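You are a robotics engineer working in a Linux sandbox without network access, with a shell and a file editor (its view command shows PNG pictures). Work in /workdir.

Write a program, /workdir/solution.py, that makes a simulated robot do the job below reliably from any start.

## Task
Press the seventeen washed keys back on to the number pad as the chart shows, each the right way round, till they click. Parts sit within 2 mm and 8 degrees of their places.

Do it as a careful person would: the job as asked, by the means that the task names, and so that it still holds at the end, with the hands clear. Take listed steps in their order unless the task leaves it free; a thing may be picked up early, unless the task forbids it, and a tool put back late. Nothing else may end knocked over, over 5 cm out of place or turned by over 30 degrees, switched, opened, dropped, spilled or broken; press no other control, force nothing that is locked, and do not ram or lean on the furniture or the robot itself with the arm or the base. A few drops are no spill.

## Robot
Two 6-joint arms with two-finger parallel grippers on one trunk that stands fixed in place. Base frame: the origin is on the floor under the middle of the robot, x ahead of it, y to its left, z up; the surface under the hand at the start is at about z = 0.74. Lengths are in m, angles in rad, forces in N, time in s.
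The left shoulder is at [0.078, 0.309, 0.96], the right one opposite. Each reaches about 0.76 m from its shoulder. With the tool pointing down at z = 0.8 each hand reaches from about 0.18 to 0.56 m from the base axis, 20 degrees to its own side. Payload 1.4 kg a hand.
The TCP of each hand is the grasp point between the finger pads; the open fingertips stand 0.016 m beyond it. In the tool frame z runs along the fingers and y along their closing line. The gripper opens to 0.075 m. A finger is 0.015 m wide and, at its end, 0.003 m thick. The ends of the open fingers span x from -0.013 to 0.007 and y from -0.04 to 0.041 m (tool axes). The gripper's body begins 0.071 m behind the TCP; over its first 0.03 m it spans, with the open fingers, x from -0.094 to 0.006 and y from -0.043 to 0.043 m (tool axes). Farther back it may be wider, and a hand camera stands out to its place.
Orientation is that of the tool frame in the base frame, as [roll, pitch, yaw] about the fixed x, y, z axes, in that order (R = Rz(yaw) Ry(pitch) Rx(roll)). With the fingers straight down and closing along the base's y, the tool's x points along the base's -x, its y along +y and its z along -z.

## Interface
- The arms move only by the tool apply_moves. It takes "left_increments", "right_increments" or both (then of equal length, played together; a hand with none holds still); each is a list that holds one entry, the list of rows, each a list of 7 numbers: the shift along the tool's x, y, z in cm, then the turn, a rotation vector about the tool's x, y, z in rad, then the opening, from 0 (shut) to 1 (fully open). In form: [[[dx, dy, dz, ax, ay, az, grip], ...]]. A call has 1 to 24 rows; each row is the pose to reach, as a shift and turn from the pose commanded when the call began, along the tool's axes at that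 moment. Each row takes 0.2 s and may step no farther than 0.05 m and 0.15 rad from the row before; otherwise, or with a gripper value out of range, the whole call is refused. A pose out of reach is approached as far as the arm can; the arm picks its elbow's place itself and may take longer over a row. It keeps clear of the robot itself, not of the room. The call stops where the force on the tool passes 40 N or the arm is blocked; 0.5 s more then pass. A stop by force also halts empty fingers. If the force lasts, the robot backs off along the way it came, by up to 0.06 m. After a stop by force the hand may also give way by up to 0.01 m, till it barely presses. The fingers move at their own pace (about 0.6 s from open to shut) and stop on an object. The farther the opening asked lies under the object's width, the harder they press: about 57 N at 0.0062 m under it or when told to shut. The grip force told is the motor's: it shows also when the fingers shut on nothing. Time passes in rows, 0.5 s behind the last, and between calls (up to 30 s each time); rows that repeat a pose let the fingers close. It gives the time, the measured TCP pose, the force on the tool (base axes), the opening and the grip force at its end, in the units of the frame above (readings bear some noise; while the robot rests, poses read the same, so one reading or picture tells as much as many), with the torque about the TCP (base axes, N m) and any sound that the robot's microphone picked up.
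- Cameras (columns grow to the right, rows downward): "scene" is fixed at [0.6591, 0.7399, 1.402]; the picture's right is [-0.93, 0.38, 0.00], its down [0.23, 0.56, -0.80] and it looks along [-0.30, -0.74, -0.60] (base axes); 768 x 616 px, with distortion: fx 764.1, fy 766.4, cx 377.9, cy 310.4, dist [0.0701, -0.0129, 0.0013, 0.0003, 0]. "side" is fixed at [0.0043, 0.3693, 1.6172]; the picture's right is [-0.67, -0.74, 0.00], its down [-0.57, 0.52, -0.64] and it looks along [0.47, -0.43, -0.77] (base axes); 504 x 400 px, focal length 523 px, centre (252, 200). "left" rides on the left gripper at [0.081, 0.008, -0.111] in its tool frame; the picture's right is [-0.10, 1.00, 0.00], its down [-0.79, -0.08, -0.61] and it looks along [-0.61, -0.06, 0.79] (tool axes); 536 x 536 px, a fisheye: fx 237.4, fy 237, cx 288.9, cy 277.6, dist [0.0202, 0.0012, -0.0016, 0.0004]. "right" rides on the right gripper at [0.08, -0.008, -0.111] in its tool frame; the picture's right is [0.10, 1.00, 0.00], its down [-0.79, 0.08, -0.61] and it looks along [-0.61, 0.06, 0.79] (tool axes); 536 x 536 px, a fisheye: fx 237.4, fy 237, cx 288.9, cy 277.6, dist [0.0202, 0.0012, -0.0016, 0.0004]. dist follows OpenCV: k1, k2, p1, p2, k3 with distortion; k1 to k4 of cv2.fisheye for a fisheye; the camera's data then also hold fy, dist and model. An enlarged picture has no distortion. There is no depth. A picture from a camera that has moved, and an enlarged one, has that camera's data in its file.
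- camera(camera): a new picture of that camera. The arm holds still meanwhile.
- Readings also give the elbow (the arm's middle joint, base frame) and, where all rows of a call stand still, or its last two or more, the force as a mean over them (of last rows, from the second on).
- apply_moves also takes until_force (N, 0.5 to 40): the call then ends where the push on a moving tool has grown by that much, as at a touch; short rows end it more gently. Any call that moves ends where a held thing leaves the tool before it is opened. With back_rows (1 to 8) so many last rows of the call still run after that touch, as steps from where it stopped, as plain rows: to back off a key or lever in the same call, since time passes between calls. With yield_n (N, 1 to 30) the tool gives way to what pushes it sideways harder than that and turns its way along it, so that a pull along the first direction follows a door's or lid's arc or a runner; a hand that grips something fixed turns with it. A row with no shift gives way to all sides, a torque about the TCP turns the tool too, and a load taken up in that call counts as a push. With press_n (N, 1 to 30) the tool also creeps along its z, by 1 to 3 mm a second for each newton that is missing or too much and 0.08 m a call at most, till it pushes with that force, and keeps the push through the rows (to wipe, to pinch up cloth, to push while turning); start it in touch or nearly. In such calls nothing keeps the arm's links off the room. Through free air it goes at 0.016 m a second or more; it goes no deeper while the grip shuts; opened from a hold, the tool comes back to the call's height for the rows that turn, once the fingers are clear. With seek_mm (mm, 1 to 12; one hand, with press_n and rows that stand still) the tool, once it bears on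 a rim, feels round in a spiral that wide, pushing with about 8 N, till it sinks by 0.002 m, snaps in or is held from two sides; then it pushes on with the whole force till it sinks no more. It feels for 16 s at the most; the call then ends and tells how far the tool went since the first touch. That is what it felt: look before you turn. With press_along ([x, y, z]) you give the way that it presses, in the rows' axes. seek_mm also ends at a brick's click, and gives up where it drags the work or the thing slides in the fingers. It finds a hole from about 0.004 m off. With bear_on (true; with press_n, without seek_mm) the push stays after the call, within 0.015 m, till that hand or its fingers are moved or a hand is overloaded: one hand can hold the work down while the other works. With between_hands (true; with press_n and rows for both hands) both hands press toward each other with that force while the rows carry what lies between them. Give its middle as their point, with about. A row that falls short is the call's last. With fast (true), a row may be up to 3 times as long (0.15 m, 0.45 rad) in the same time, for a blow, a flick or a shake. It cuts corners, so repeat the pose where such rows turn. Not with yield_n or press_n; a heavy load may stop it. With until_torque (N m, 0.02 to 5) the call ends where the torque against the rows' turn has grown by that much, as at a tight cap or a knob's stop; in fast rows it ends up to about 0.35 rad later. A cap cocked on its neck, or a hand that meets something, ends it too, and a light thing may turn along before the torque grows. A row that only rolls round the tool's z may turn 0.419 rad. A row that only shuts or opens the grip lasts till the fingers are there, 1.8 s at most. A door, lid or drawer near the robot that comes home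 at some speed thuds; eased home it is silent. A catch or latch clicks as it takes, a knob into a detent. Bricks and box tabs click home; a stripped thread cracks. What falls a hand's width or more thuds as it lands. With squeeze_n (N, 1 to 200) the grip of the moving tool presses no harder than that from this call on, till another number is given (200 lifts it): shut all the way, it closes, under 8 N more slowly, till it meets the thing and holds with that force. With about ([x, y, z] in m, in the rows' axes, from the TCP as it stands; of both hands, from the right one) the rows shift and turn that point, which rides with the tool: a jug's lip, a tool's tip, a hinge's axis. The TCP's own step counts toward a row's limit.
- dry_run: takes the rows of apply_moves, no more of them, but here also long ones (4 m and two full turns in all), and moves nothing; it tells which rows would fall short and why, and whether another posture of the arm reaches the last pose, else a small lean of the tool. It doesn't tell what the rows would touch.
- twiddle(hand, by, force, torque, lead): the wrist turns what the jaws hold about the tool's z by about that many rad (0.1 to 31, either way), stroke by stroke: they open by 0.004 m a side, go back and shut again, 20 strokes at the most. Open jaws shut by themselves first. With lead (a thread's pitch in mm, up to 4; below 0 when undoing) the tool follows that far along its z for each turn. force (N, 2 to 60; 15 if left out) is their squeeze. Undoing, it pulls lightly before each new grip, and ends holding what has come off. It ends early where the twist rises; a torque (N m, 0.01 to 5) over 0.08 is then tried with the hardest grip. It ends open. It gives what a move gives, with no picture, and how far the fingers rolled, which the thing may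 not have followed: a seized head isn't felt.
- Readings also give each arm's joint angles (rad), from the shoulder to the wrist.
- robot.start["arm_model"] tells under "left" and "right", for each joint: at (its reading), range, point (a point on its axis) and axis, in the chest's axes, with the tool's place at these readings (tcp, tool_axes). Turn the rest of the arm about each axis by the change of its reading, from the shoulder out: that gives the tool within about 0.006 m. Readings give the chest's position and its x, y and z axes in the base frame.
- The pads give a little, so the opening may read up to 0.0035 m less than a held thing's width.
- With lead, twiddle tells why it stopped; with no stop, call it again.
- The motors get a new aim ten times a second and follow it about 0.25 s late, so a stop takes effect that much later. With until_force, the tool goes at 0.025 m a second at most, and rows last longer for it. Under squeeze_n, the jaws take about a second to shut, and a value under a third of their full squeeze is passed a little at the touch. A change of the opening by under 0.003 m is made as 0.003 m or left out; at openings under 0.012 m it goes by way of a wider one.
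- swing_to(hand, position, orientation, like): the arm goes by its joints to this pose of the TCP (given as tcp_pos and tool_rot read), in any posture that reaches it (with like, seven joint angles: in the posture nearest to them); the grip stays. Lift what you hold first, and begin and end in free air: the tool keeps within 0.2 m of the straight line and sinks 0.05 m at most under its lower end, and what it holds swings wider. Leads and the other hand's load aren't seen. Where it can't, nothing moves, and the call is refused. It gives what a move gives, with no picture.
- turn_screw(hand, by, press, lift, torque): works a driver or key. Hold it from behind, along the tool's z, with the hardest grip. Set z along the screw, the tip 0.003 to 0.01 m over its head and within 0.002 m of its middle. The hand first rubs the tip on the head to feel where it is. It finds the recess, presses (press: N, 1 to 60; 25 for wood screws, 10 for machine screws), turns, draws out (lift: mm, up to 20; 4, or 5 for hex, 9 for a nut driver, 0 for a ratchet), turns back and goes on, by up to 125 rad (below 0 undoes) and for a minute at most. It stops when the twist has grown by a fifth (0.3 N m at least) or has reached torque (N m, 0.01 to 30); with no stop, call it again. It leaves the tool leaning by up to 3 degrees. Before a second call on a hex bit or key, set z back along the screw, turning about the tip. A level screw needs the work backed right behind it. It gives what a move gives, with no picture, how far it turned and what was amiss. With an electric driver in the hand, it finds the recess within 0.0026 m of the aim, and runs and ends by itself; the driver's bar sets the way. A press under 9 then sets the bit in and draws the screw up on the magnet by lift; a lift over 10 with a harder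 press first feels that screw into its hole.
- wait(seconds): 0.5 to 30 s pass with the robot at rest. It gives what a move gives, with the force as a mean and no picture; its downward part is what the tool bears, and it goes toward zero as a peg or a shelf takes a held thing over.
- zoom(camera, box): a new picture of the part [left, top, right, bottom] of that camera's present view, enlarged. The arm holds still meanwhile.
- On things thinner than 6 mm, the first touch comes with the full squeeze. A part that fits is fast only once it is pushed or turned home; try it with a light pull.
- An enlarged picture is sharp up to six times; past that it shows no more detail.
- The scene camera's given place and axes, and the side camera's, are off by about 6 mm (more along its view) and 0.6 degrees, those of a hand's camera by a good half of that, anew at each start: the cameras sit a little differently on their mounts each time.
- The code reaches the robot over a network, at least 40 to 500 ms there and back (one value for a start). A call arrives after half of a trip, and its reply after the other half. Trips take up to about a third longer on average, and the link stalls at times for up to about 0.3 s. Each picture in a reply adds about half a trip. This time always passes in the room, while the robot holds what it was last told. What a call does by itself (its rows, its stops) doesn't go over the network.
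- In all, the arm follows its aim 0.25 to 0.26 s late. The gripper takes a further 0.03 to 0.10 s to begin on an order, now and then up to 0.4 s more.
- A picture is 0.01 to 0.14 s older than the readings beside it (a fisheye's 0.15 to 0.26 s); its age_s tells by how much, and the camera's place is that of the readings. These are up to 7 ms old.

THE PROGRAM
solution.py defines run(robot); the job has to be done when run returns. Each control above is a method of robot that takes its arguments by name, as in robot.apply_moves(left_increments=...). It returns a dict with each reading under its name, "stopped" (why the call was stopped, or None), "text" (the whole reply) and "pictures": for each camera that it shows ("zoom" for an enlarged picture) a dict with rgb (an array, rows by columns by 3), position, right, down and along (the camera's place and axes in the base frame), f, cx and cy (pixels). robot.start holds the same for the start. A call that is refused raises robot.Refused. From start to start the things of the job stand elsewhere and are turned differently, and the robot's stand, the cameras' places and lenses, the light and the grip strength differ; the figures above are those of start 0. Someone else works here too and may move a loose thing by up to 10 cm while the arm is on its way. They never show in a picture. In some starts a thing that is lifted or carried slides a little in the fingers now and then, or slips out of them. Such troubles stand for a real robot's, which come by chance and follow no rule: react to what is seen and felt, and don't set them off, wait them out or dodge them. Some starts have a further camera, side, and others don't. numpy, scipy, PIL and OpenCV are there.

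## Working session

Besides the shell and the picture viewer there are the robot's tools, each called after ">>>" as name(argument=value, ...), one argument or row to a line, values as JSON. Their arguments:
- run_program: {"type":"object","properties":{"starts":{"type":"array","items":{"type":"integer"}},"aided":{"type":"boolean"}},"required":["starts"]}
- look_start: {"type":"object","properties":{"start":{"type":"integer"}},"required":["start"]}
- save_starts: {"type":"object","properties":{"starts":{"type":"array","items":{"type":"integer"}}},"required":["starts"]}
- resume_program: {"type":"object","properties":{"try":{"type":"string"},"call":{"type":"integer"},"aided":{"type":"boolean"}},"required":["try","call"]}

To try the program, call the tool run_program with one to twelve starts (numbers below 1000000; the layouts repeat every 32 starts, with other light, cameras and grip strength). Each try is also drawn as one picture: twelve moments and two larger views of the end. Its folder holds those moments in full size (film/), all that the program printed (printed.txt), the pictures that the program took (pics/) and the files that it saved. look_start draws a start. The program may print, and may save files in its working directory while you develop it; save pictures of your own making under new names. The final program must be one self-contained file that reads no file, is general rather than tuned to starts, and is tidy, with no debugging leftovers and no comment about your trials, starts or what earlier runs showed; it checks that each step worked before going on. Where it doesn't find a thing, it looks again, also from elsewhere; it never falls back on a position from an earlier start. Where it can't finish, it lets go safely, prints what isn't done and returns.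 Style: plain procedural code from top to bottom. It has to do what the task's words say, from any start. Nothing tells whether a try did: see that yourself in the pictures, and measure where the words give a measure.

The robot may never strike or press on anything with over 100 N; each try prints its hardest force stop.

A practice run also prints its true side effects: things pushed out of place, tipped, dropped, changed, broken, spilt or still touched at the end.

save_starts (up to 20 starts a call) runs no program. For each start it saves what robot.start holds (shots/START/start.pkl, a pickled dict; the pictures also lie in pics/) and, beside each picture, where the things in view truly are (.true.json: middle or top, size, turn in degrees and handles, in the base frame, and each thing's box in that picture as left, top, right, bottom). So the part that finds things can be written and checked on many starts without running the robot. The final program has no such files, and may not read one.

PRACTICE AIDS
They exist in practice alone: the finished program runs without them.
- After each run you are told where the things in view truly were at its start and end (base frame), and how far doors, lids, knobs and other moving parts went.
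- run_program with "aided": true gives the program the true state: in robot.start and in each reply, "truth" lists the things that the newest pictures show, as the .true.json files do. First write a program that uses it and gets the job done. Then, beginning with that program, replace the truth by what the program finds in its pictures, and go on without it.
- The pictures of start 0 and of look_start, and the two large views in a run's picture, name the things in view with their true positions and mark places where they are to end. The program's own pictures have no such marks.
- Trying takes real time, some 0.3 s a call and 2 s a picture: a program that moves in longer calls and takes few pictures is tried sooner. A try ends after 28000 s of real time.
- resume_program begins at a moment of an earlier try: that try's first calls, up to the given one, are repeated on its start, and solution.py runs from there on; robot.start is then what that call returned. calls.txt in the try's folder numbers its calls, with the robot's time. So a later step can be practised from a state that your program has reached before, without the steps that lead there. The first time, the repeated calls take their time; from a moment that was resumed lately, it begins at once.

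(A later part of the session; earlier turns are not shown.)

```bash
cd /workdir && python dev/final.py && cp final.py solution.py && wc -l solution.py && python -m py_compile solution.py && sed -n 1,330p solution.py
```

```text
unused top ['run']
1820 lines
1820 solution.py
"""Put the seventeen keys back on the number pad.

The arms' readings are only roughly right, so each arm is calibrated against the pad with its own hand camera,
and every key is taken and set on its stem by sight. Poses are 4 x 4 matrices in a world frame that is fixed by
the first sight of the pad. The frames of the pad and of a key have x to the right and y up, as they are read.
A twist is a shift and a rotation vector, both along the world's axes.
"""
import functools
import itertools

import cv2
import numpy as np
from scipy.spatial import ConvexHull
from scipy.spatial.transform import Rotation

MM = 0.001
DEG = np.pi / 180
UP = np.array([0.0, 0.0, 1.0])
BENCH_Z = 0.74

# The chart: row and column of each key's middle, its width and height in key places, and its colour.
CHART = {
    "Num": (0, 0, 1, 1, "blue"), "/": (0, 1, 1, 1, "grey"), "x": (0, 2, 1, 1, "grey"), "-": (0, 3, 1, 1, "grey"),
    "7": (1, 0, 1, 1, "white"), "8": (1, 1, 1, 1, "white"), "9": (1, 2, 1, 1, "white"),
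    "4": (2, 0, 1, 1, "white"), "5": (2, 1, 1, 1, "white"), "6": (2, 2, 1, 1, "white"), "+": (1.5, 3, 1, 2, "grey"),
    "1": (3, 0, 1, 1, "white"), "2": (3, 1, 1, 1, "white"), "3": (3, 2, 1, 1, "white"),
    "0": (4, 0.5, 2, 1, "white"), "Del": (4, 2, 1, 1, "white"), "Enter": (3.5, 3, 1, 2, "orange"),
}
# Quarter turns after which a key looks the same.
SAME_AFTER = {"/": 2, "-": 2, "+": 2, "x": 1}
PITCH = 19.05 * MM
# Heights over the bench: the middle of a stem, its top, and the underside of a key that has clicked home.
STEM_Z = 27.5 * MM
STEM_TOP = 29.3 * MM
SEAT_Z = 25.7 * MM
# Half width, half length and height of the pad in its holder, with its keys on.
PAD_BOX = np.array([50, 68, 40]) * MM
# The same of the holder with the bare pad, and of the bar that its two screw tabs form.
HOLDER_BOXES = np.array([(50, 68, 20), (70, 14, 6)]) * MM
# A square key is the hull of three rings of balls: their distance from its middle and their height.
KEY_RINGS = np.array([(8.05, 0.95), (7.88, 5.9), (5.95, 13.1)]) * MM
KEY_ROUNDING = 0.95 * MM
KEY_HEIGHT = 14.05 * MM
LEGEND_Z = 14.45 * MM
# Turns that lay a standing key on a sloping side, or on its top.
FALLEN_TILTS = np.array([(105, 0, 0), (0, 105, 0), (180, 0, 0)]) * DEG
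# Sections of a finger in the tool frame: z, least and greatest x, thickness, in mm.
FINGER_SECTIONS = [(16, -4, 6, 2), (-9, -25, 6.5, 6), (-60, -70, 7, 29)]
FINGERTIP = np.array([5.6, 0.9, 15.6]) * MM
# The point between the fingertips' corners that are lowest when the hand leans forward.
PINCH = np.array([6, 0, 16]) * MM
FULL_GAP = 0.075

# Outlines of the printed legends in tenths of a mm from the middle of the key's top; "|" begins a new loop.
FIGURE_BAR = "-30,-55 30,-55 30,-44 -30,-44"
LEGENDS = {
    "0": "-3,51 -14,48 -21,40 -25,27 -26,8 -24,-5 -19,-16 -12,-23 0,-25 12,-22 20,-14 24,0 25,19 23,33 17,44 9,50 | "
         "-3,41 2,40 7,38 9,33 11,24 9,-4 6,-11 1,-14 -5,-13 -9,-10 -12,3 -11,30 -8,38",
    "1": "-5,51 -24,38 -24,28 -8,38 -6,38 -5,-13 -7,-14 -24,-15 -25,-24 26,-25 27,-24 27,-15 11,-15 9,-13 9,51",
    "2": "-16,48 -24,41 -27,33 -26,30 -13,29 -9,38 -5,40 0,40 5,39 7,36 9,27 3,18 -15,3 -23,-7 -28,-15 -28,-25 "
         "24,-25 24,-13 -10,-13 -5,-5 14,10 20,18 24,27 24,35 21,42 14,48 6,51 -7,51",
    "3": "-3,52 -13,50 -20,46 -24,40 -27,32 -13,31 -9,38 -3,40 2,40 7,37 9,32 8,25 2,20 -8,19 -9,9 3,7 8,5 11,0 "
         "10,-9 5,-13 -2,-14 -9,-11 -14,-3 -27,-4 -28,-6 -24,-15 -18,-21 -9,-25 2,-25 10,-24 17,-21 21,-17 24,-12 "
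         "26,-2 24,5 18,10 9,14 16,17 20,21 23,26 24,32 22,41 16,47 8,51",
    "4": "17,52 2,50 -30,0 -30,-7 -28,-10 4,-10 6,-12 5,-23 8,-26 19,-25 19,-11 28,-10 30,-8 30,0 27,1 22,1 19,3 "
         "19,50 | 5,35 5,2 3,1 -17,2 -17,4 3,35",
    "5": "-23,51 -26,10 -12,10 -5,14 2,14 6,12 10,9 12,-1 9,-9 2,-14 -8,-13 -14,-5 -27,-6 -26,-12 -22,-18 -13,-23 "
         "2,-25 12,-23 20,-17 24,-9 26,-2 24,12 18,21 11,25 0,26 -11,22 -10,39 -9,41 21,41 22,51",
    "6": "-1,51 -13,48 -21,40 -26,24 -26,7 -24,-7 -18,-18 -8,-24 3,-25 12,-23 20,-17 24,-9 26,1 22,14 19,18 13,22 "
         "5,23 -1,23 -6,21 -11,16 -13,17 -11,30 -9,35 -4,39 4,40 11,33 23,36 20,43 16,47 8,51 | -3,13 2,13 7,11 "
         "11,4 11,-3 10,-9 7,-12 3,-14 -6,-13 -9,-9 -11,-4 -12,2 -10,7 -7,11",
    "7": "25,51 -27,51 -27,41 -26,40 10,40 11,38 -2,19 -11,1 -15,-16 -15,-25 0,-25 1,-10 6,5 12,18 25,40",
    "8": "1,52 -11,50 -17,48 -22,43 -25,34 -25,28 -23,24 -13,15 -21,10 -25,5 -27,-1 -26,-11 -22,-18 -17,-21 -4,-25 "
         "9,-24 18,-20 24,-13 26,-5 25,2 23,8 12,15 19,20 23,25 24,30 23,40 15,48 | -5,10 4,10 10,4 12,-1 11,-8 "
         "6,-14 -5,-15 -11,-10 -12,-4 -12,2 -10,7 | 3,42 6,40 9,37 9,27 5,21 -3,20 -7,22 -10,26 -10,36 -6,41",
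    "9": "1,52 -10,50 -18,46 -23,40 -26,31 -26,22 -25,15 -21,9 -17,5 -5,2 3,4 10,9 12,8 9,-6 3,-13 0,-14 -7,-13 "
         "-13,-6 -25,-9 -23,-15 -19,-20 -8,-25 4,-25 15,-19 22,-10 25,4 25,24 21,39 14,48 | -3,41 2,41 6,38 9,35 "
         "10,29 11,23 9,18 4,14 0,12 -8,15 -12,23 -12,29 -10,36 -7,39",
    "/": "12,42 10,39 -25,-35 -24,-37 -13,-42 -8,-36 25,35 24,37",
    "x": "-26,36 -35,25 -12,2 -12,0 -35,-24 -36,-26 -25,-36 0,-11 24,-35 26,-35 36,-25 12,1 35,24 35,27 25,36 0,11 "
         "-24,35",
    "-": "-44,6 -44,-5 -42,-8 42,-8 44,-6 44,6 42,8 -42,8",
    "+": "6,44 -6,44 -8,43 -8,8 -42,7 -44,6 -44,-6 -43,-8 -8,-9 -8,-40 -6,-44 6,-44 8,-43 8,-10 8,-8 42,-8 44,-6 "
         "44,6 42,7 8,8 8,42",
    "Num": "-52,17 -53,-17 -48,-18 -47,-17 -46,6 -33,-16 -31,-18 -24,-18 -24,17 -30,16 -30,-8 -44,16 | 7,9 1,8 0,-8 "
           "-1,-11 -4,-13 -8,-12 -9,-10 -10,8 -16,9 -17,-10 -14,-16 -6,-18 0,-14 2,-18 7,-18 | 15,9 15,-17 22,-17 "
           "22,0 24,3 26,4 29,4 30,1 31,-17 36,-18 37,-17 38,0 41,4 44,4 46,1 46,-17 53,-17 53,1 52,6 49,9 43,9 "
           "37,5 32,9 26,9 23,6 21,9",
    "Del": "-51,24 -51,-25 -28,-25 -16,-20 -9,-12 -7,-2 -8,9 -13,17 -18,21 -26,24 | -40,17 -26,16 -22,13 -18,8 "
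           "-17,0 -18,-7 -21,-13 -25,-16 -32,-18 -40,-18 -41,-16 -41,15 | 15,13 7,11 2,5 0,-3 0,-13 3,-19 8,-23 "
           "14,-25 22,-25 29,-21 32,-16 25,-15 21,-19 15,-19 11,-16 9,-9 11,-8 33,-8 33,-1 31,5 28,10 22,13 | 9,0 "
           "13,7 18,8 23,5 25,-1 23,-2 10,-2 | 43,27 42,25 42,-24 50,-25 51,-23 51,25 50,27",
    "Enter": "-32,16 -55,15 -55,-14 -31,-14 -31,-10 -47,-10 -49,-8 -48,-1 -34,-1 -33,1 -34,3 -48,4 -49,11 -47,12 "
             "-33,12 -32,13 | -8,9 -15,9 -19,6 -21,9 -25,9 -25,-14 -20,-13 -19,2 -15,5 -12,4 -10,2 -10,-13 -5,-13 "
             "-5,4 | 5,15 1,9 -1,9 -1,7 2,4 2,-12 5,-14 10,-14 12,-12 7,-8 7,3 8,5 11,6 12,8 8,10 7,14 | 24,10 20,8 "
             "17,5 15,2 15,-5 19,-12 22,-14 27,-15 32,-13 35,-9 31,-8 28,-11 25,-11 22,-9 21,-5 35,-4 36,0 33,7 "
             "29,9 | 21,2 23,5 26,6 29,5 30,1 29,0 23,0 | 53,10 50,10 48,7 45,9 41,8 41,-12 42,-14 47,-13 47,1 50,5 "
             "54,6",
}


# ---------------------------------------------------------------- geometry

def rotation(vector):
    return cv2.Rodrigues(np.asarray(vector, float))[0]


def frame(axes=None, origin=(0, 0, 0)):
    pose = np.eye(4)
    pose[:3, :3] = np.eye(3) if axes is None else axes
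    pose[:3, 3] = origin
    return pose


def inverse(pose):
    return frame(pose[:3, :3].T, -pose[:3, :3].T @ pose[:3, 3])


def placed(pose, points):
    return np.asarray(points, float) @ pose[:3, :3].T + pose[:3, 3]


def nudged(pose, twist):
    return frame(rotation(twist[3:]) @ pose[:3, :3], pose[:3, 3] + twist[:3])


def shifted(pose, shift):
    return frame(pose[:3, :3], pose[:3, 3] + shift)


def twist_between(start, end):
    turn = cv2.Rodrigues(end[:3, :3] @ start[:3, :3].T)[0].ravel()
    return np.concatenate([end[:3, 3] - start[:3, 3], turn])


def twist_carrier(lever):
    """Matrix that turns a twist about one point into the twist about a point `lever` away from it."""
    carrier = np.eye(6)
    carrier[:3, 3:] = np.cross(lever, np.eye(3))
    return carrier


def orthonormal(columns):
    left, _, right = np.linalg.svd(np.array(columns, float).T)
    return left @ right


def yaw_of(pose):
    return np.arctan2(pose[1, 0], pose[0, 0])


def tilt_of(pose):
    return np.arccos(np.clip(pose[2, 2], -1, 1))


def tool_axes(heading, lean):
    """Fingers that close level and point down, leaning toward `heading`; the camera looks that way too."""
    return rotation(UP * heading) @ rotation([0, -lean, 0]) @ np.diag([-1.0, 1.0, -1.0])


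@functools.cache
def key_corners(size):
    """Points whose convex hull is a key of this width and height (in key places)."""
    extra = (np.array(size) - 1) * PITCH / 2
    ball = [(np.cos(round_z) * np.cos(rise), np.sin(round_z) * np.cos(rise), np.sin(rise))
            for round_z in np.linspace(0, np.pi / 2, 5) for rise in np.linspace(-np.pi / 2, np.pi / 2, 11)]
    corner = np.vstack([np.append(half + extra, height) + KEY_ROUNDING * np.array(ball) for half, height in KEY_RINGS])
    points = np.vstack([corner * [x, y, 1] for x in (-1, 1) for y in (-1, 1)])
    return points[ConvexHull(points).vertices]


def size_of(name):
    return CHART[name][2:4]


def body_of(name, pose):
    return placed(pose, key_corners(size_of(name)))


def middle_of(pose):
    return placed(pose, UP * KEY_HEIGHT / 2)


def resting(size, axes, spot):
    """The pose of a key with these axes that touches the bench with its middle over `spot`."""
    lowest = (key_corners(size) @ axes[2]).min()
    return frame(axes, spot - np.append(middle_of(frame(axes))[:2], lowest))


def spot_under(name, pose):
    return np.append(middle_of(pose)[:2], body_of(name, pose)[:, 2].min())


def stands(pose):
    return tilt_of(pose) < 40 * DEG


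def seat_of(job, name, height=SEAT_Z):
    row, column = CHART[name][:2]
    return job["pad"] @ frame(origin=[(column - 1.5) * PITCH, (2 - row) * PITCH, height])


def finger_pieces(gap):
    """Convex pieces of the two fingers in the tool frame."""
    pieces = []
    for side in (-1, 1):
        rings = [[(x * MM, side * (gap / 2 + y * MM), z * MM) for x in (low, high) for y in (0, thickness)]
                 for z, low, high, thickness in FINGER_SECTIONS]
        pieces += [np.array(first + second) for first, second in zip(rings, rings[1:])]
    return pieces


# ---------------------------------------------------------------- the arms and their errors

JOINTS = [0, 1, 3, 4, 5, 6]
SHOULDER = 1
# The joints that fine corrections may use, the fewest first.
TRIM_CHOICES = [[SHOULDER], [3], [4], [SHOULDER, 4], [3, 4], [SHOULDER, 3], [SHOULDER, 3, 4], [0, SHOULDER, 2]]
# Parts of an arm's error vector: place of its base, joint offsets, play, sag under its own weight, place of its
# camera, and a drift of the joints that holds only near the present posture.
BASE, OFFSET, PLAY, SAG, MOUNT, DRIFT = (slice(6 * part, 6 * part + 6) for part in range(6))
USUAL_ERROR = np.concatenate([np.zeros(12), [3, 1, 1, 1.5, 2, 1], [0, -35, 60, -100, 0, 0], np.zeros(12)]) * MM
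ERROR_SPREAD = np.array([30, 30, 8, 12, 20, 70, 0, 20, 20, 50, 50, 60, 1, 0.7, 0.7, 1, 1, 1,
                         0, 20, 30, 50, 30, 0, 3, 3, 3, 6, 6, 6, 1.2, 1.2, 2, 3, 2.5, 2]) * MM
# How far the command has to lead each joint to move it down (first row) and up, as first guessed.
USUAL_LEAD = np.array([[-12, -35, -22, -25, -21, -15], [11, 25, 15, 23, 21, 15]]) * MM
TAP_GAIN = np.array([1.0, 1.0, 1.0, 1.3, 1.3, 1.0])
STIFFNESS = np.array([80.0, 80.0, 80.0, 10.0, 10.0, 10.0])
ELBOW_RANGE = (0.42, 2.75)
# Outermost points of the gripper's body and of its camera, in the tool frame, and the least x that they may have.
HAND_POINTS = np.array([(x, y, z) for x, wide, z in [(-94, 43, -71), (6, 43, -71), (75, 22, -92), (100, 22, -108)]
                        for y in (-wide, 0, wide)]) * MM
TRUNK_FRONT = 0.2


def read_tool(reading, hand):
    roll, pitch, yaw = reading[hand + "_tool_rot"]
    return frame(rotation([0, 0, yaw]) @ rotation([0, pitch, 0]) @ rotation([roll, 0, 0]), reading[hand + "_tcp_pos"])


def chain(arm, angles):
    """Tool pose as the robot reckons it at these joint angles, and its Jacobian."""
    link = arm["chest"]
    points, axes = [], []
    for point, axis, angle in zip(arm["points"], arm["axes"], angles - arm["at"]):
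        points.append(link[:3, :3] @ point + link[:3, 3])
        axes.append(link[:3, :3] @ axis)
        turn = rotation(axis * angle)
        link = link @ frame(turn, point - turn @ point)
    tool = link @ arm["tool"]
    return tool, np.hstack([np.cross(axes, tool[:3, 3] - points), axes]).T


def take_reading(arm, reading):
    hand = arm["hand"]
    angles = np.array(reading[hand + "_joint angles"])[JOINTS]
    tool, jacobian = chain(arm, angles)
    weights = np.array([4, 4, 4, 1, 1, 1])
    miss = twist_between(tool, read_tool(reading, hand)) * weights
    system = np.vstack([jacobian * weights[:, None], np.eye(6)])
    arm["motors"] = angles + np.linalg.lstsq(system, np.concatenate([miss, np.zeros(6)]), rcond=None)[0]
    arm["gap"] = reading[hand + "_finger_gap"]
    arm["heard"] += str(reading.get("heard", ""))


def new_arm(robot, hand):
    start = robot.start
    model, picture = start["arm_model"][hand], start["pictures"][hand]
    axes = np.array(model["axis"])[JOINTS]
    limits = np.array(model["range"])[JOINTS].T
    limits[:, 2] = ELBOW_RANGE
    camera = frame(orthonormal([picture["right"], picture["down"], picture["along"]]), picture["position"])
    arm = {
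        "robot": robot, "hand": hand, "lens": picture, "mount": inverse(read_tool(start, hand)) @ camera,
        "chest": frame(orthonormal(start["chest axes"]), start["chest position"]),
        "tool": frame(orthonormal(model["tool_axes"]), model["tcp"]),
        "points": np.array(model["point"])[JOINTS], "axes": axes / np.linalg.norm(axes, axis=1)[:, None],
        "at": np.array(model["at"])[JOINTS], "limits": limits,
        "error": USUAL_ERROR.copy(), "doubt": np.diag(ERROR_SPREAD ** 2), "lead": USUAL_LEAD.copy(),
        "tap": np.outer([-1, 1], [0, 6, 0, 4, 4, 0]) * MM, "heard": "", "parked": False, "unsure": False,
    }
    arm["foot"] = placed(arm["chest"], arm["points"][0])
    take_reading(arm, start)
    arm.update(aim=arm["motors"], grip=arm["gap"])
    return arm


def play_taken(arm):
    return np.tanh((arm["aim"] - arm["motors"]) / 0.003)


def joints_now(arm):
    return arm["motors"] - arm["error"][PLAY] * play_taken(arm)


def true_tool(arm, angles=None):
    """Best estimate of where the tool is, or would be at these joint angles, and its Jacobian."""
    angles = joints_now(arm) if angles is None else angles
    error = arm["error"]
    sag = error[SAG] * chain(arm, angles)[1][2]
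    tool, jacobian = chain(arm, angles + error[OFFSET] + error[DRIFT] + sag)
    foot = frame(origin=arm["foot"])
    return nudged(foot, error[BASE]) @ inverse(foot) @ tool, jacobian


def tool_now(arm):
    return true_tool(arm)[0]


def mount_of(arm):
    return nudged(arm["mount"], arm["error"][MOUNT])


def camera_now(arm):
    """Pose of the hand's camera, and how its twist depends on the arm's error vector."""
    tool, jacobian = true_tool(arm)
    camera = tool @ mount_of(arm)
    by_joints = twist_carrier(camera[:3, 3] - tool[:3, 3]) @ jacobian
    by_base = twist_carrier(camera[:3, 3] - arm["foot"])
    by_mount = np.kron(np.eye(2), tool[:3, :3])
    return camera, np.hstack([by_base, by_joints, -by_joints * play_taken(arm), by_joints * jacobian[2],
                              by_mount, by_joints])


def learn_error(arm, measure):
    """Iterated Kalman update. `measure()` gives the misses, in standard deviations, and their slopes."""
    before, doubt = arm["error"], arm["doubt"]
    for step in range(5):
        miss, slope = measure()
        noise = np.diag(1 + miss ** 2 / 2 * (step > 1))
```

>>> run_program(
  starts=[176,177,178,179,180,181,182,183,184,185,186,187],
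)

```text
start 176: the program ran to its end; ended at 1820 s after 838 calls; force stops 0; side effects: none; picture: runs/031_start176/film.png
truly, at the start (base frame, m): blue key middle [0.368, -0.036, 0.747], turned -112.0 degrees; grey key middle [0.373, 0.261, 0.747], turned -66.0 degrees; grey key middle [0.445, 0.288, 0.747], turned -74.0 degrees; grey key middle [0.512, 0.275, 0.747], turned -44.0 degrees; white key middle [0.501, -0.128, 0.747], turned -61.0 degrees; white key middle [0.586, 0.153, 0.747], turned -99.0 degrees; white key middle [0.6, -0.142, 0.747], turned -56.0 degrees; grey key middle [0.615, 0.262, 0.747], turned -51.0 degrees; white key middle [0.557, -0.128, 0.747], turned -137.0 degrees; white key middle [0.381, 0.305, 0.747], turned -74.0 degrees; white key middle [0.39, 0.208, 0.747], turned -57.0 degrees; white key middle [0.435, -0.29, 0.747], turned -66.0 degrees; white key middle [0.608, 0.036, 0.747], turned -45.0 degrees; white key middle [0.416, -0.068, 0.747], turned -67.0 degrees; orange key middle [0.375, -0.144, 0.747], turned -108.0 degrees; white key middle [0.584, -0.202, 0.747], turned 6.0 degrees
truly, at the end (base frame, m): blue key middle [0.532, 0.099, 0.772], turned -90.0 degrees; grey key middle [0.532, 0.08, 0.772], turned -90.0 degrees; grey key middle [0.532, 0.061, 0.772], turned -90.0 degrees; grey key middle [0.532, 0.042, 0.772], turned -90.0 degrees; white key middle [0.513, 0.099, 0.772], turned -90.0 degrees; white key middle [0.513, 0.08, 0.772], turned -90.0 degrees; white key middle [0.513, 0.061, 0.772], turned -90.0 degrees; grey key middle [0.503, 0.042, 0.772], turned -90.0 degrees; white key middle [0.494, 0.099, 0.772], turned -90.0 degrees; white key middle [0.494, 0.08, 0.772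], turned -90.0 degrees; white key middle [0.494, 0.061, 0.772], turned -90.0 degrees; white key middle [0.475, 0.099, 0.772], turned -91.0 degrees; white key middle [0.475, 0.08, 0.772], turned -90.0 degrees; white key middle [0.475, 0.061, 0.772], turned -90.0 degrees; orange key middle [0.465, 0.042, 0.772], turned -90.0 degrees; white key middle [0.456, 0.089, 0.772], turned -90.0 degrees
All seventeen keys are home.

start 177: the program ran to its end; ended at 1898 s after 882 calls; force stops 0; side effects: none; picture: runs/031_start177/film.png
truly, at the start (base frame, m): blue key middle [0.363, -0.085, 0.747], turned -88.0 degrees; grey key middle [0.502, 0.283, 0.747], turned -96.0 degrees; grey key middle [0.344, 0.185, 0.747], turned -41.0 degrees; grey key middle [0.601, 0.262, 0.747], turned -33.0 degrees; white key middle [0.468, -0.199, 0.747], turned -75.0 degrees; white key middle [0.626, 0.131, 0.747], turned -83.0 degrees; white key middle [0.514, -0.229, 0.747], turned -84.0 degrees; grey key middle [0.385, 0.315, 0.747], turned -115.0 degrees; white key middle [0.581, -0.237, 0.747], turned -89.0 degrees; white key middle [0.548, 0.219, 0.747], turned -78.0 degrees; white key middle [0.53, 0.119, 0.747], turned -74.0 degrees; white key middle [0.485, -0.336, 0.747], turned -113.0 degrees; white key middle [0.607, -0.048, 0.747], turned -70.0 degrees; white key middle [0.419, -0.157, 0.747], turned -80.0 degrees; orange key middle [0.593, -0.166, 0.747], turned -115.0 degrees; white key middle [0.425, -0.081, 0.747], turned 28.0 degrees
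truly, at the end (base frame, m): blue key middle [0.532, 0.048, 0.772], turned -90.0 degrees; grey key middle [0.532, 0.029, 0.772], turned -90.0 degrees; grey key middle [0.532, 0.01, 0.772], turned -90.0 degrees; grey key middle [0.532, -0.009, 0.772], turned -90.0 degrees; white key middle [0.513, 0.048, 0.772], turned -90.0 degrees; white key middle [0.513, 0.029, 0.772], turned -90.0 degrees; white key middle [0.513, 0.01, 0.772], turned -90.0 degrees; grey key middle [0.503, -0.009, 0.772], turned -90.0 degrees; white key middle [0.494, 0.048, 0.772], turned -90.0 degrees; white key middle [0.494, 0.029, 0.772], turned -90.0 degrees; white key middle [0.494, 0.01, 0.772], turned -90.0 degrees; white key middle [0.475, 0.048, 0.772], turned -90.0 degrees; white key middle [0.475, 0.029, 0.772], turned -90.0 degrees; white key middle [0.475, 0.01, 0.772], turned -90.0 degrees; orange key middle [0.465, -0.009, 0.772], turned -90.0 degrees; white key middle [0.456, 0.039, 0.772], turned -90.0 degrees
All seventeen keys are home.

start 178: the program ran to its end; ended at 1590 s after 881 calls; force stops 0; side effects: none; picture: runs/031_start178/film.png
truly, at the start (base frame, m): blue key middle [0.407, -0.314, 0.747], turned -131.0 degrees; grey key middle [0.375, 0.097, 0.747], turned -84.0 degrees; grey key middle [0.547, 0.196, 0.747], turned -58.0 degrees; grey key middle [0.471, 0.166, 0.747], turned -79.0 degrees; white key middle [0.45, -0.283, 0.747], turned -83.0 degrees; white key middle [0.588, 0.113, 0.747], turned -140.0 degrees; white key middle [0.629, -0.355, 0.747], turned -104.0 degrees; grey key middle [0.388, 0.258, 0.747], turned -48.0 degrees; white key middle [0.628, -0.31, 0.747], turned -96.0 degrees; white key middle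 [0.524, 0.131, 0.747], turned -86.0 degrees; white key middle [0.608, 0.061, 0.747], turned -51.0 degrees; white key middle [0.362, -0.317, 0.747], turned -58.0 degrees; white key middle [0.624, -0.201, 0.747], turned -65.0 degrees; white key middle [0.424, -0.181, 0.747], turned -52.0 degrees; orange key middle [0.489, -0.377, 0.747], turned -88.0 degrees; white key middle [0.619, -0.258, 0.747], turned -1.0 degrees
truly, at the end (base frame, m): blue key middle [0.532, -0.051, 0.772], turned -90.0 degrees; grey key middle [0.532, -0.07, 0.772], turned -89.0 degrees; grey key middle [0.532, -0.089, 0.772], turned -90.0 degrees; grey key middle [0.532, -0.108, 0.772], turned -90.0 degrees; white key middle [0.513, -0.051, 0.772], turned -90.0 degrees; white key middle [0.513, -0.07, 0.772], turned -90.0 degrees; white key middle [0.513, -0.089, 0.772], turned -90.0 degrees; grey key middle [0.503, -0.108, 0.772], turned -90.0 degrees; white key middle [0.494, -0.051, 0.772], turned -90.0 degrees; white key middle [0.494, -0.07, 0.772], turned -90.0 degrees; white key middle [0.494, -0.089, 0.772], turned -90.0 degrees; white key middle [0.475, -0.051, 0.772], turned -90.0 degrees; white key middle [0.474, -0.07, 0.772], turned -90.0 degrees; white key middle [0.474, -0.089, 0.772], turned -90.0 degrees; orange key middle [0.465, -0.108, 0.772], turned -90.0 degrees; white key middle [0.455, -0.061, 0.772], turned -90.0 degrees
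All seventeen keys are home.

start 179: the program ran to its end; ended at 1587 s after 909 calls; force stops 0; side effects: none; picture: runs/031_start179/film.png
truly, at the start (base frame, m): blue key middle [0.332, -0.21, 0.747], turned -129.0 degrees; grey key middle [0.504, 0.165, 0.747], turned -57.0 degrees; grey key middle [0.348, 0.116, 0.747], turned -48.0 degrees; grey key middle [0.509, 0.207, 0.747], turned -102.0 degrees; white key middle [0.395, -0.203, 0.747], turned -46.0 degrees; white key middle [0.597, 0.049, 0.747], turned -77.0 degrees; white key middle [0.476, -0.278, 0.747], turned -97.0 degrees; grey key middle [0.384, 0.177, 0.747], turned -80.0 degrees; white key middle [0.561, -0.279, 0.747], turned -136.0 degrees; white key middle [0.576, 0.199, 0.747], turned -126.0 degrees; white key middle [0.366, -0.047, 0.747], turned -102.0 degrees; white key middle [0.364, -0.353, 0.747], turned -45.0 degrees; white key middle [0.536, -0.188, 0.747], turned 8.0 degrees; white key middle [0.406, -0.257, 0.747], turned -38.0 degrees; orange key middle [0.497, -0.402, 0.747], turned -180.0 degrees; white key middle [0.508, -0.343, 0.747], turned -11.0 degrees
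truly, at the end (base frame, m): blue key middle [0.532, -0.051, 0.772], turned -90.0 degrees; grey key middle [0.532, -0.07, 0.772], turned -90.0 degrees; grey key middle [0.532, -0.089, 0.772], turned -90.0 degrees; grey key middle [0.532, -0.108, 0.772], turned -90.0 degrees; white key middle [0.513, -0.051, 0.772], turned -90.0 degrees; white key middle [0.513, -0.07, 0.772], turned -90.0 degrees; white key middle [0.513, -0.089, 0.772], turned -90.0 degrees; grey key middle [0.503, -0.108, 0.772], turned -90.0 degrees; white key middle [0.494, -0.051, 0.772], turned -90.0 degrees; white key middle [0.494, -0.07, 0.772], turned -90.0 degrees; white key middle [0.494, -0.089, 0.772], turned -90.0 degrees; white key middle [0.475, -0.051, 0.772], turned -90.0 degrees; white key middle [0.475, -0.07, 0.772], turned -90.0 degrees; white key middle [0.475, -0.089, 0.772], turned -90.0 degrees; orange key middle [0.465, -0.108, 0.772], turned -90.0 degrees; white key middle [0.456, -0.061, 0.772], turned -90.0 degrees
All seventeen keys are home.

start 180: the program ran to its end; ended at 1593 s after 875 calls; force stops 0; side effects: none; picture: runs/031_start180/film.png
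truly, at the start (base frame, m): blue key middle [0.507, -0.366, 0.747], turned -63.0 degrees; grey key middle [0.404, 0.029, 0.747], turned -87.0 degrees; grey key middle [0.452, 0.088, 0.747], turned -78.0 degrees; grey key middle [0.589, 0.083, 0.747], turned -85.0 degrees; white key middle [0.444, -0.249, 0.747], turned -58.0 degrees; white key middle [0.456, -0.017, 0.747], turned -145.0 degrees; white key middle [0.576, -0.453, 0.747], turned -50.0 degrees; grey key middle [0.536, 0.157, 0.747], turned -115.0 degrees; white key middle [0.648, -0.376, 0.747], turned -96.0 degrees; white key middle [0.417, 0.201, 0.747], turned -94.0 degrees; white key middle [0.597, -0.03, 0.747], turned -48.0 degrees; white key middle [0.322, -0.326, 0.747], turned -92.0 degrees; white key middle [0.57, -0.229, 0.747], turned -63.0 degrees; white key middle [0.456, -0.307, 0.747], turned -89.0 degrees; orange key middle [0.517, -0.48, 0.747], turned -90.0 degrees; white key middle [0.393, -0.279, 0.747], turned -29.0 degrees
truly, at the end (base frame, m): blue key middle [0.532, -0.101, 0.772], turned -90.0 degrees; grey key middle [0.532, -0.12, 0.772], turned -90.0 degrees; grey key middle [0.532, -0.139, 0.772], turned -90.0 degrees; grey key middle [0.532, -0.158, 0.772], turned -90.0 degrees; white key middle [0.513, -0.101, 0.772], turned -90.0 degrees; white key middle [0.513, -0.12, 0.772], turned -90.0 degrees; white key middle [0.513, -0.139, 0.772], turned -90.0 degrees; grey key middle [0.503, -0.158, 0.772], turned -90.0 degrees; white key middle [0.494, -0.101, 0.772], turned -90.0 degrees; white key middle [0.494, -0.12, 0.772], turned -90.0 degrees; white key middle [0.494, -0.139, 0.772], turned -90.0 degrees; white key middle [0.474, -0.101, 0.772], turned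 -90.0 degrees; white key middle [0.474, -0.12, 0.772], turned -90.0 degrees; white key middle [0.474, -0.139, 0.772], turned -90.0 degrees; orange key middle [0.465, -0.158, 0.772], turned -90.0 degrees; white key middle [0.455, -0.111, 0.772], turned -90.0 degrees
All seventeen keys are home.

start 181: the program ran to its end; ended at 1597 s after 909 calls; force stops 0; side effects: none; picture: runs/031_start181/film.png
truly, at the start (base frame, m): blue key middle [0.492, -0.231, 0.747], turned -107.0 degrees; grey key middle [0.486, 0.122, 0.747], turned -48.0 degrees; grey key middle [0.409, 0.091, 0.747], turned -99.0 degrees; grey key middle [0.46, -0.013, 0.747], turned -48.0 degrees; white key middle [0.438, -0.317, 0.747], turned -81.0 degrees; white key middle [0.557, 0.004, 0.747], turned -98.0 degrees; white key middle [0.654, -0.379, 0.747], turned -47.0 degrees; grey key middle [0.502, 0.171, 0.747], turned -100.0 degrees; white key middle [0.603, -0.363, 0.747], turned -122.0 degrees; white key middle [0.576, 0.195, 0.747], turned -101.0 degrees; white key middle [0.594, -0.062, 0.747], turned -50.0 degrees; white key middle [0.369, -0.406, 0.747], turned -98.0 degrees; white key middle [0.556, -0.292, 0.747], turned -96.0 degrees; white key middle [0.394, -0.218, 0.747], turned -51.0 degrees; orange key middle [0.497, -0.419, 0.747], turned -116.0 degrees; white key middle [0.566, -0.241, 0.747], turned -23.0 degrees
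truly, at the end (base frame, m): blue key middle [0.532, -0.101, 0.772], turned -90.0 degrees; grey key middle [0.532, -0.12, 0.772], turned -90.0 degrees; grey key middle [0.532, -0.139, 0.772], turned -90.0 degrees; grey key middle [0.532, -0.158, 0.772], turned -90.0 degrees; white key middle [0.513, -0.101, 0.772], turned -90.0 degrees; white key middle [0.513, -0.12, 0.772], turned -90.0 degrees; white key middle [0.513, -0.139, 0.772], turned -90.0 degrees; grey key middle [0.504, -0.158, 0.772], turned -90.0 degrees; white key middle [0.494, -0.101, 0.772], turned -90.0 degrees; white key middle [0.494, -0.12, 0.772], turned -90.0 degrees; white key middle [0.494, -0.139, 0.772], turned -90.0 degrees; white key middle [0.475, -0.101, 0.772], turned -90.0 degrees; white key middle [0.475, -0.12, 0.772], turned -90.0 degrees; white key middle [0.475, -0.139, 0.772], turned -90.0 degrees; orange key middle [0.466, -0.158, 0.772], turned -90.0 degrees; white key middle [0.456, -0.111, 0.772], turned -90.0 degrees
All seventeen keys are home.

start 182: the program ran to its end; ended at 1899 s after 865 calls; force stops 0; side effects: none; picture: runs/031_start182/film.png
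truly, at the start (base frame, m): blue key middle [0.332, -0.153, 0.747], turned -89.0 degrees; grey key middle [0.365, 0.209, 0.747], turned -79.0 degrees; grey key middle [0.316, 0.2, 0.747], turned -101.0 degrees; grey key middle [0.556, 0.172, 0.747], turned -90.0 degrees; white key middle [0.324, -0.03, 0.747], turned -85.0 degrees; white key middle [0.542, 0.228, 0.747], turned -135.0 degrees; white key middle [0.501, -0.21, 0.747], turned -105.0 degrees; grey key middle [0.572, 0.42, 0.747], turned -47.0 degrees; white key middle [0.573, -0.167, 0.747], turned -125.0 degrees; white key middle [0.411, 0.399, 0.747], turned -73.0 degrees; white key middle [0.495, 0.177, 0.747], turned -47.0 degrees; white key middle [0.55, -0.217, 0.747], turned -80.0 degrees; white key middle [0.548, -0.115, 0.747], turned -66.0 degrees; white key middle [0.466, -0.066, 0.747], turned -49.0 degrees; orange key middle [0.429, -0.281, 0.747], turned -82.0 degrees; white key middle [0.369, -0.075, 0.747], turned -46.0 degrees
truly, at the end (base frame, m): blue key middle [0.532, 0.099, 0.772], turned -90.0 degrees; grey key middle [0.532, 0.08, 0.772], turned -90.0 degrees; grey key middle [0.532, 0.061, 0.772], turned -90.0 degrees; grey key middle [0.532, 0.042, 0.772], turned -90.0 degrees; white key middle [0.513, 0.099, 0.772], turned -90.0 degrees; white key middle [0.513, 0.08, 0.772], turned -90.0 degrees; white key middle [0.513, 0.061, 0.772], turned -90.0 degrees; grey key middle [0.503, 0.042, 0.772], turned -90.0 degrees; white key middle [0.493, 0.099, 0.772], turned -90.0 degrees; white key middle [0.493, 0.08, 0.772], turned -90.0 degrees; white key middle [0.493, 0.061, 0.772], turned -90.0 degrees; white key middle [0.474, 0.099, 0.772], turned -90.0 degrees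; white key middle [0.474, 0.08, 0.772], turned -90.0 degrees; white key middle [0.474, 0.061, 0.772], turned -90.0 degrees; orange key middle [0.465, 0.042, 0.772], turned -90.0 degrees; white key middle [0.455, 0.089, 0.772], turned -90.0 degrees
All seventeen keys are home.

start 183: the program ran to its end; ended at 1959 s after 880 calls; force stops 0; side effects: none; picture: runs/031_start183/film.png
truly, at the start (base frame, m): blue key middle [0.332, -0.265, 0.747], turned -110.0 degrees; grey key middle [0.567, 0.195, 0.747], turned -50.0 degrees; grey key middle [0.321, 0.152, 0.747], turned -113.0 degrees; grey key middle [0.501, 0.187, 0.747], turned -91.0 degrees; white key middle [0.326, -0.161, 0.747], turned -60.0 degrees; white key middle [0.558, 0.039, 0.747], turned -106.0 degrees; white key middle [0.498, -0.35, 0.747], turned -90.0 degrees; grey key middle [0.51, 0.234, 0.747], turned -68.0 degrees; white key middle [0.46, -0.199, 0.747], turned -136.0 degrees; white key middle [0.447, 0.259, 0.747], turned -136.0 degrees; white key middle [0.39, -0.027, 0.747], turned -65.0 degrees; white key middle [0.391, -0.396, 0.747], turned -103.0 degrees; white key middle [0.471, -0.284, 0.747], turned -73.0 degrees; white key middle [0.538, -0.195, 0.747], turned -55.0 degrees; orange key middle [0.495, -0.397, 0.747], turned -79.0 degrees; white key middle [0.383, -0.265, 0.747], turned 8.0 degrees
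truly, at the end (base frame, m): blue key middle [0.532, -0.052, 0.772], turned -90.0 degrees; grey key middle [0.532, -0.071, 0.772], turned -90.0 degrees; grey key middle [0.532, -0.09, 0.772], turned -90.0 degrees; grey key middle [0.532, -0.109, 0.772], turned -90.0 degrees; white key middle [0.513, -0.052, 0.772], turned -90.0 degrees; white key middle [0.513, -0.071, 0.772], turned -90.0 degrees; white key middle [0.513, -0.09, 0.772], turned -90.0 degrees; grey key middle [0.503, -0.109, 0.772], turned -90.0 degrees; white key middle [0.494, -0.052, 0.772], turned -90.0 degrees; white key middle [0.494, -0.071, 0.772], turned -90.0 degrees; white key middle [0.494, -0.09, 0.772], turned -90.0 degrees; white key middle [0.475, -0.052, 0.772], turned -90.0 degrees; white key middle [0.475, -0.071, 0.772], turned -90.0 degrees; white key middle [0.475, -0.09, 0.772], turned -90.0 degrees; orange key middle [0.465, -0.109, 0.772], turned -90.0 degrees; white key middle [0.456, -0.061, 0.772], turned -91.0 degrees
All seventeen keys are home.

start 184: the program ran to its end; ended at 1825 s after 1020 calls; force stops 0; side effects: none; picture: runs/031_start184/film.png
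truly, at the start (base frame, m): blue key middle [0.411, -0.287, 0.747], turned -102.0 degrees; grey key middle [0.621, 0.058, 0.747], turned -94.0 degrees; grey key middle [0.312, 0.077, 0.747], turned -82.0 degrees; grey key middle [0.479, 0.023, 0.747], turned -43.0 degrees; white key middle [0.516, -0.277, 0.747], turned -170.0 degrees; white key middle [0.559, 0.086, 0.747], turned -106.0 degrees; white key middle [0.437, -0.325, 0.747], turned -95.0 degrees; grey key middle [0.625, 0.219, 0.747], turned -6.0 degrees; white key middle [0.575, -0.355, 0.747], turned -148.0 degrees; white key middle [0.365, 0.133, 0.747], turned -94.0 degrees; white key middle [0.488, 0.112, 0.747], turned -96.0 degrees; white key middle [0.565, -0.407, 0.747], turned -84.0 degrees; white key middle [0.574, -0.197, 0.747], turned -58.0 degrees; white key middle [0.368, -0.139, 0.747], turned -36.0 degrees; orange key middle [0.553, -0.472, 0.747], turned -100.0 degrees; white key middle [0.508, -0.36, 0.747], turned 4.0 degrees
truly, at the end (base frame, m): blue key middle [0.533, -0.051, 0.772], turned -90.0 degrees; grey key middle [0.533, -0.07, 0.772], turned -90.0 degrees; grey key middle [0.532, -0.089, 0.772], turned -90.0 degrees; grey key middle [0.532, -0.108, 0.772], turned -90.0 degrees; white key middle [0.513, -0.051, 0.772], turned -90.0 degrees; white key middle [0.513, -0.07, 0.772], turned -90.0 degrees; white key middle [0.513, -0.089, 0.772], turned -90.0 degrees; grey key middle [0.504, -0.108, 0.772], turned -90.0 degrees; white key middle [0.494, -0.051, 0.772], turned -90.0 degrees; white key middle [0.494, -0.07, 0.772], turned -90.0 degrees; white key middle [0.494, -0.089, 0.772], turned -90.0 degrees; white key middle [0.475, -0.051, 0.772], turned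 -90.0 degrees; white key middle [0.475, -0.07, 0.772], turned -90.0 degrees; white key middle [0.475, -0.089, 0.772], turned -90.0 degrees; orange key middle [0.466, -0.108, 0.772], turned -90.0 degrees; white key middle [0.456, -0.06, 0.772], turned -90.0 degrees
All seventeen keys are home.

start 185: the program ran to its end; ended at 1985 s after 911 calls; force stops 0; side effects: none; picture: runs/031_start185/film.png
truly, at the start (base frame, m): blue key middle [0.341, -0.216, 0.747], turned -129.0 degrees; grey key middle [0.552, 0.029, 0.747], turned -66.0 degrees; grey key middle [0.354, 0.044, 0.747], turned -111.0 degrees; grey key middle [0.556, 0.169, 0.747], turned -70.0 degrees; white key middle [0.38, -0.257, 0.747], turned -86.0 degrees; white key middle [0.589, 0.115, 0.747], turned -101.0 degrees; white key middle [0.47, -0.437, 0.747], turned -111.0 degrees; grey key middle [0.36, 0.144, 0.747], turned -112.0 degrees; white key middle [0.518, -0.186, 0.747], turned 98.0 degrees; white key middle [0.561, 0.255, 0.747], turned -122.0 degrees; white key middle [0.496, 0.106, 0.747], turned -47.0 degrees; white key middle [0.343, -0.353, 0.747], turned -71.0 degrees; white key middle [0.534, -0.263, 0.747], turned 88.0 degrees; white key middle [0.6, -0.229, 0.747], turned -67.0 degrees; orange key middle [0.618, -0.325, 0.747], turned -121.0 degrees; white key middle [0.482, -0.288, 0.747], turned 20.0 degrees
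truly, at the end (base frame, m): blue key middle [0.532, -0.051, 0.772], turned -90.0 degrees; grey key middle [0.532, -0.07, 0.772], turned -89.0 degrees; grey key middle [0.532, -0.089, 0.772], turned -90.0 degrees; grey key middle [0.532, -0.109, 0.772], turned -90.0 degrees; white key middle [0.513, -0.051, 0.772], turned -90.0 degrees; white key middle [0.513, -0.07, 0.772], turned -90.0 degrees; white key middle [0.513, -0.089, 0.772], turned -90.0 degrees; grey key middle [0.504, -0.108, 0.772], turned -89.0 degrees; white key middle [0.494, -0.051, 0.772], turned -90.0 degrees; white key middle [0.494, -0.07, 0.772], turned -90.0 degrees; white key middle [0.494, -0.089, 0.772], turned -90.0 degrees; white key middle [0.475, -0.051, 0.772], turned -90.0 degrees; white key middle [0.475, -0.07, 0.772], turned -90.0 degrees; white key middle [0.475, -0.089, 0.772], turned -90.0 degrees; orange key middle [0.465, -0.108, 0.772], turned -90.0 degrees; white key middle [0.456, -0.061, 0.772], turned -90.0 degrees
All seventeen keys are home.

start 186: the program ran to its end; ended at 2127 s after 1069 calls; force stops 0; side effects: none; picture: runs/031_start186/film.png
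truly, at the start (base frame, m): blue key middle [0.366, -0.219, 0.747], turned -82.0 degrees; grey key middle [0.502, 0.166, 0.747], turned -64.0 degrees; grey key middle [0.431, 0.124, 0.747], turned -94.0 degrees; grey key middle [0.665, 0.229, 0.747], turned -47.0 degrees; white key middle [0.437, -0.199, 0.747], turned -87.0 degrees; white key middle [0.649, 0.062, 0.747], turned -92.0 degrees; white key middle [0.553, -0.289, 0.747], turned -72.0 degrees; grey key middle [0.419, 0.183, 0.747], turned -110.0 degrees; white key middle [0.54, -0.246, 0.747], turned -100.0 degrees; white key middle [0.569, 0.212, 0.747], turned -133.0 degrees; white key middle [0.48, 0.077, 0.747], turned -68.0 degrees; white key middle [0.585, -0.339, 0.747], turned -84.0 degrees; white key middle [0.634, -0.238, 0.747], turned 178.0 degrees; white key middle [0.416, -0.102, 0.747], turned -101.0 degrees; orange key middle [0.561, -0.387, 0.747], turned -88.0 degrees; white key middle [0.595, -0.174, 0.747], turned 1.0 degrees
truly, at the end (base frame, m): blue key middle [0.582, -0.001, 0.772], turned -90.0 degrees; grey key middle [0.582, -0.02, 0.772], turned -90.0 degrees; grey key middle [0.582, -0.039, 0.772], turned -90.0 degrees; grey key middle [0.582, -0.058, 0.772], turned -89.0 degrees; white key middle [0.562, -0.001, 0.772], turned -90.0 degrees; white key middle [0.562, -0.02, 0.772], turned -90.0 degrees; white key middle [0.562, -0.039, 0.772], turned -90.0 degrees; grey key middle [0.553, -0.058, 0.772], turned -90.0 degrees; white key middle [0.543, -0.001, 0.772], turned -90.0 degrees; white key middle [0.543, -0.02, 0.772], turned -90.0 degrees; white key middle [0.543, -0.039, 0.772], turned -90.0 degrees; white key middle [0.524, -0.001, 0.772], turned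 -90.0 degrees; white key middle [0.524, -0.02, 0.772], turned -90.0 degrees; white key middle [0.524, -0.039, 0.772], turned -90.0 degrees; orange key middle [0.515, -0.058, 0.772], turned -90.0 degrees; white key middle [0.505, -0.011, 0.772], turned -90.0 degrees
All seventeen keys are home.

start 187: the program ran to its end; ended at 1563 s after 922 calls; force stops 0; side effects: none; picture: runs/031_start187/film.png
truly, at the start (base frame, m): blue key middle [0.455, -0.13, 0.747], turned -73.0 degrees; grey key middle [0.549, 0.175, 0.747], turned -88.0 degrees; grey key middle [0.441, 0.279, 0.747], turned -70.0 degrees; grey key middle [0.544, 0.334, 0.747], turned -67.0 degrees; white key middle [0.451, -0.038, 0.747], turned -97.0 degrees; white key middle [0.623, 0.153, 0.747], turned -81.0 degrees; white key middle [0.557, -0.262, 0.747], turned -84.0 degrees; grey key middle [0.577, 0.421, 0.747], turned -84.0 degrees; white key middle [0.485, -0.196, 0.747], turned -114.0 degrees; white key middle [0.341, 0.36, 0.747], turned -115.0 degrees; white key middle [0.374, 0.186, 0.747], turned -101.0 degrees; white key middle [0.39, -0.181, 0.747], turned -101.0 degrees; white key middle [0.623, -0.137, 0.747], turned 2.0 degrees; white key middle [0.589, -0.028, 0.747], turned -80.0 degrees; orange key middle [0.615, -0.258, 0.747], turned -62.0 degrees; white key middle [0.571, -0.109, 0.747], turned -120.0 degrees
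truly, at the end (base frame, m): blue key middle [0.532, 0.099, 0.772], turned -90.0 degrees; grey key middle [0.532, 0.08, 0.772], turned -90.0 degrees; grey key middle [0.532, 0.061, 0.772], turned -90.0 degrees; grey key middle [0.532, 0.041, 0.772], turned -90.0 degrees; white key middle [0.513, 0.099, 0.772], turned -90.0 degrees; white key middle [0.513, 0.079, 0.772], turned -90.0 degrees; white key middle [0.513, 0.06, 0.772], turned -90.0 degrees; grey key middle [0.503, 0.041, 0.772], turned -90.0 degrees; white key middle [0.494, 0.098, 0.772], turned -90.0 degrees; white key middle [0.494, 0.079, 0.772], turned -90.0 degrees; white key middle [0.494, 0.06, 0.772], turned -90.0 degrees; white key middle [0.474, 0.098, 0.772], turned -90.0 degrees; white key middle [0.475, 0.079, 0.772], turned -90.0 degrees; white key middle [0.475, 0.06, 0.772], turned -90.0 degrees; orange key middle [0.465, 0.041, 0.772], turned -89.0 degrees; white key middle [0.455, 0.089, 0.772], turned -90.0 degrees
All seventeen keys are home.
```

```bash
cd /workdir && ls runs/031_start176 runs/031_start176/film && ls runs/031_start176/pics | tail -8 && cat dev/ends.py && for s in $(seq 176 187); do echo $s $(cat runs/031_start$s/printed.txt); done; tail -5 runs/031_start176/calls.txt
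```

```text
runs/031_start176:
calls.txt
film
film.png
pics
printed.txt
solution.py

runs/031_start176/film:
00_0s.png
01_55s.png
02_108s.png
03_162s.png
04_265s.png
05_418s.png
06_641s.png
07_845s.png
08_1046s.png
09_1225s.png
10_1506s.png
11_1820s.png
890_zoom.json
890_zoom.png
893_zoom.json
893_zoom.png
899_zoom.json
899_zoom.png
901_zoom.json
901_zoom.png
import sys,re; sys.path.insert(0,'/workdir/dev')
from show import *
ims=[]
for run in sys.argv[1:]:
  for d in sorted(glob.glob('/workdir/runs/%03d_*'%int(run))):
    r='%s.%s'%(run,d.split('start')[1]); e=[e for e in log(r) if e['tag']=='pad'][-1]; v=getview(r,e)
    g=placed(e['pad'],np.stack(np.meshgrid(np.arange(-42,42,.5)*MM,np.arange(62,-52,-.5)*MM,SEAT_Z+LEGEND_Z),-1)[:,:,0])
    im=sample(v['rgb'],pixels_of(v,g))[...,::-1]; im=(im*255/im.max()).astype(np.uint8).copy(); cv2.putText(im,r,(5,18),0,.6,(0,255,255),2); ims.append(im)
while len(ims)%9: ims.append(ims[0]*0)
cv2.imwrite('/tmp/m.png',np.vstack([np.hstack(ims[i:i+9]) for i in range(0,len(ims),9)]))
176 All seventeen keys are home.
177 All seventeen keys are home.
178 All seventeen keys are home.
179 All seventeen keys are home.
180 All seventeen keys are home.
181 All seventeen keys are home.
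182 All seventeen keys are home.
183 All seventeen keys are home.
184 All seventeen keys are home.
185 All seventeen keys are home.
186 All seventeen keys are home.
187 All seventeen keys are home.
834 1809.0 s zoom
835 1811.4 s apply_moves
836 1811.8 s zoom
837 1814.1 s apply_moves
838 1819.5 s apply_moves
```

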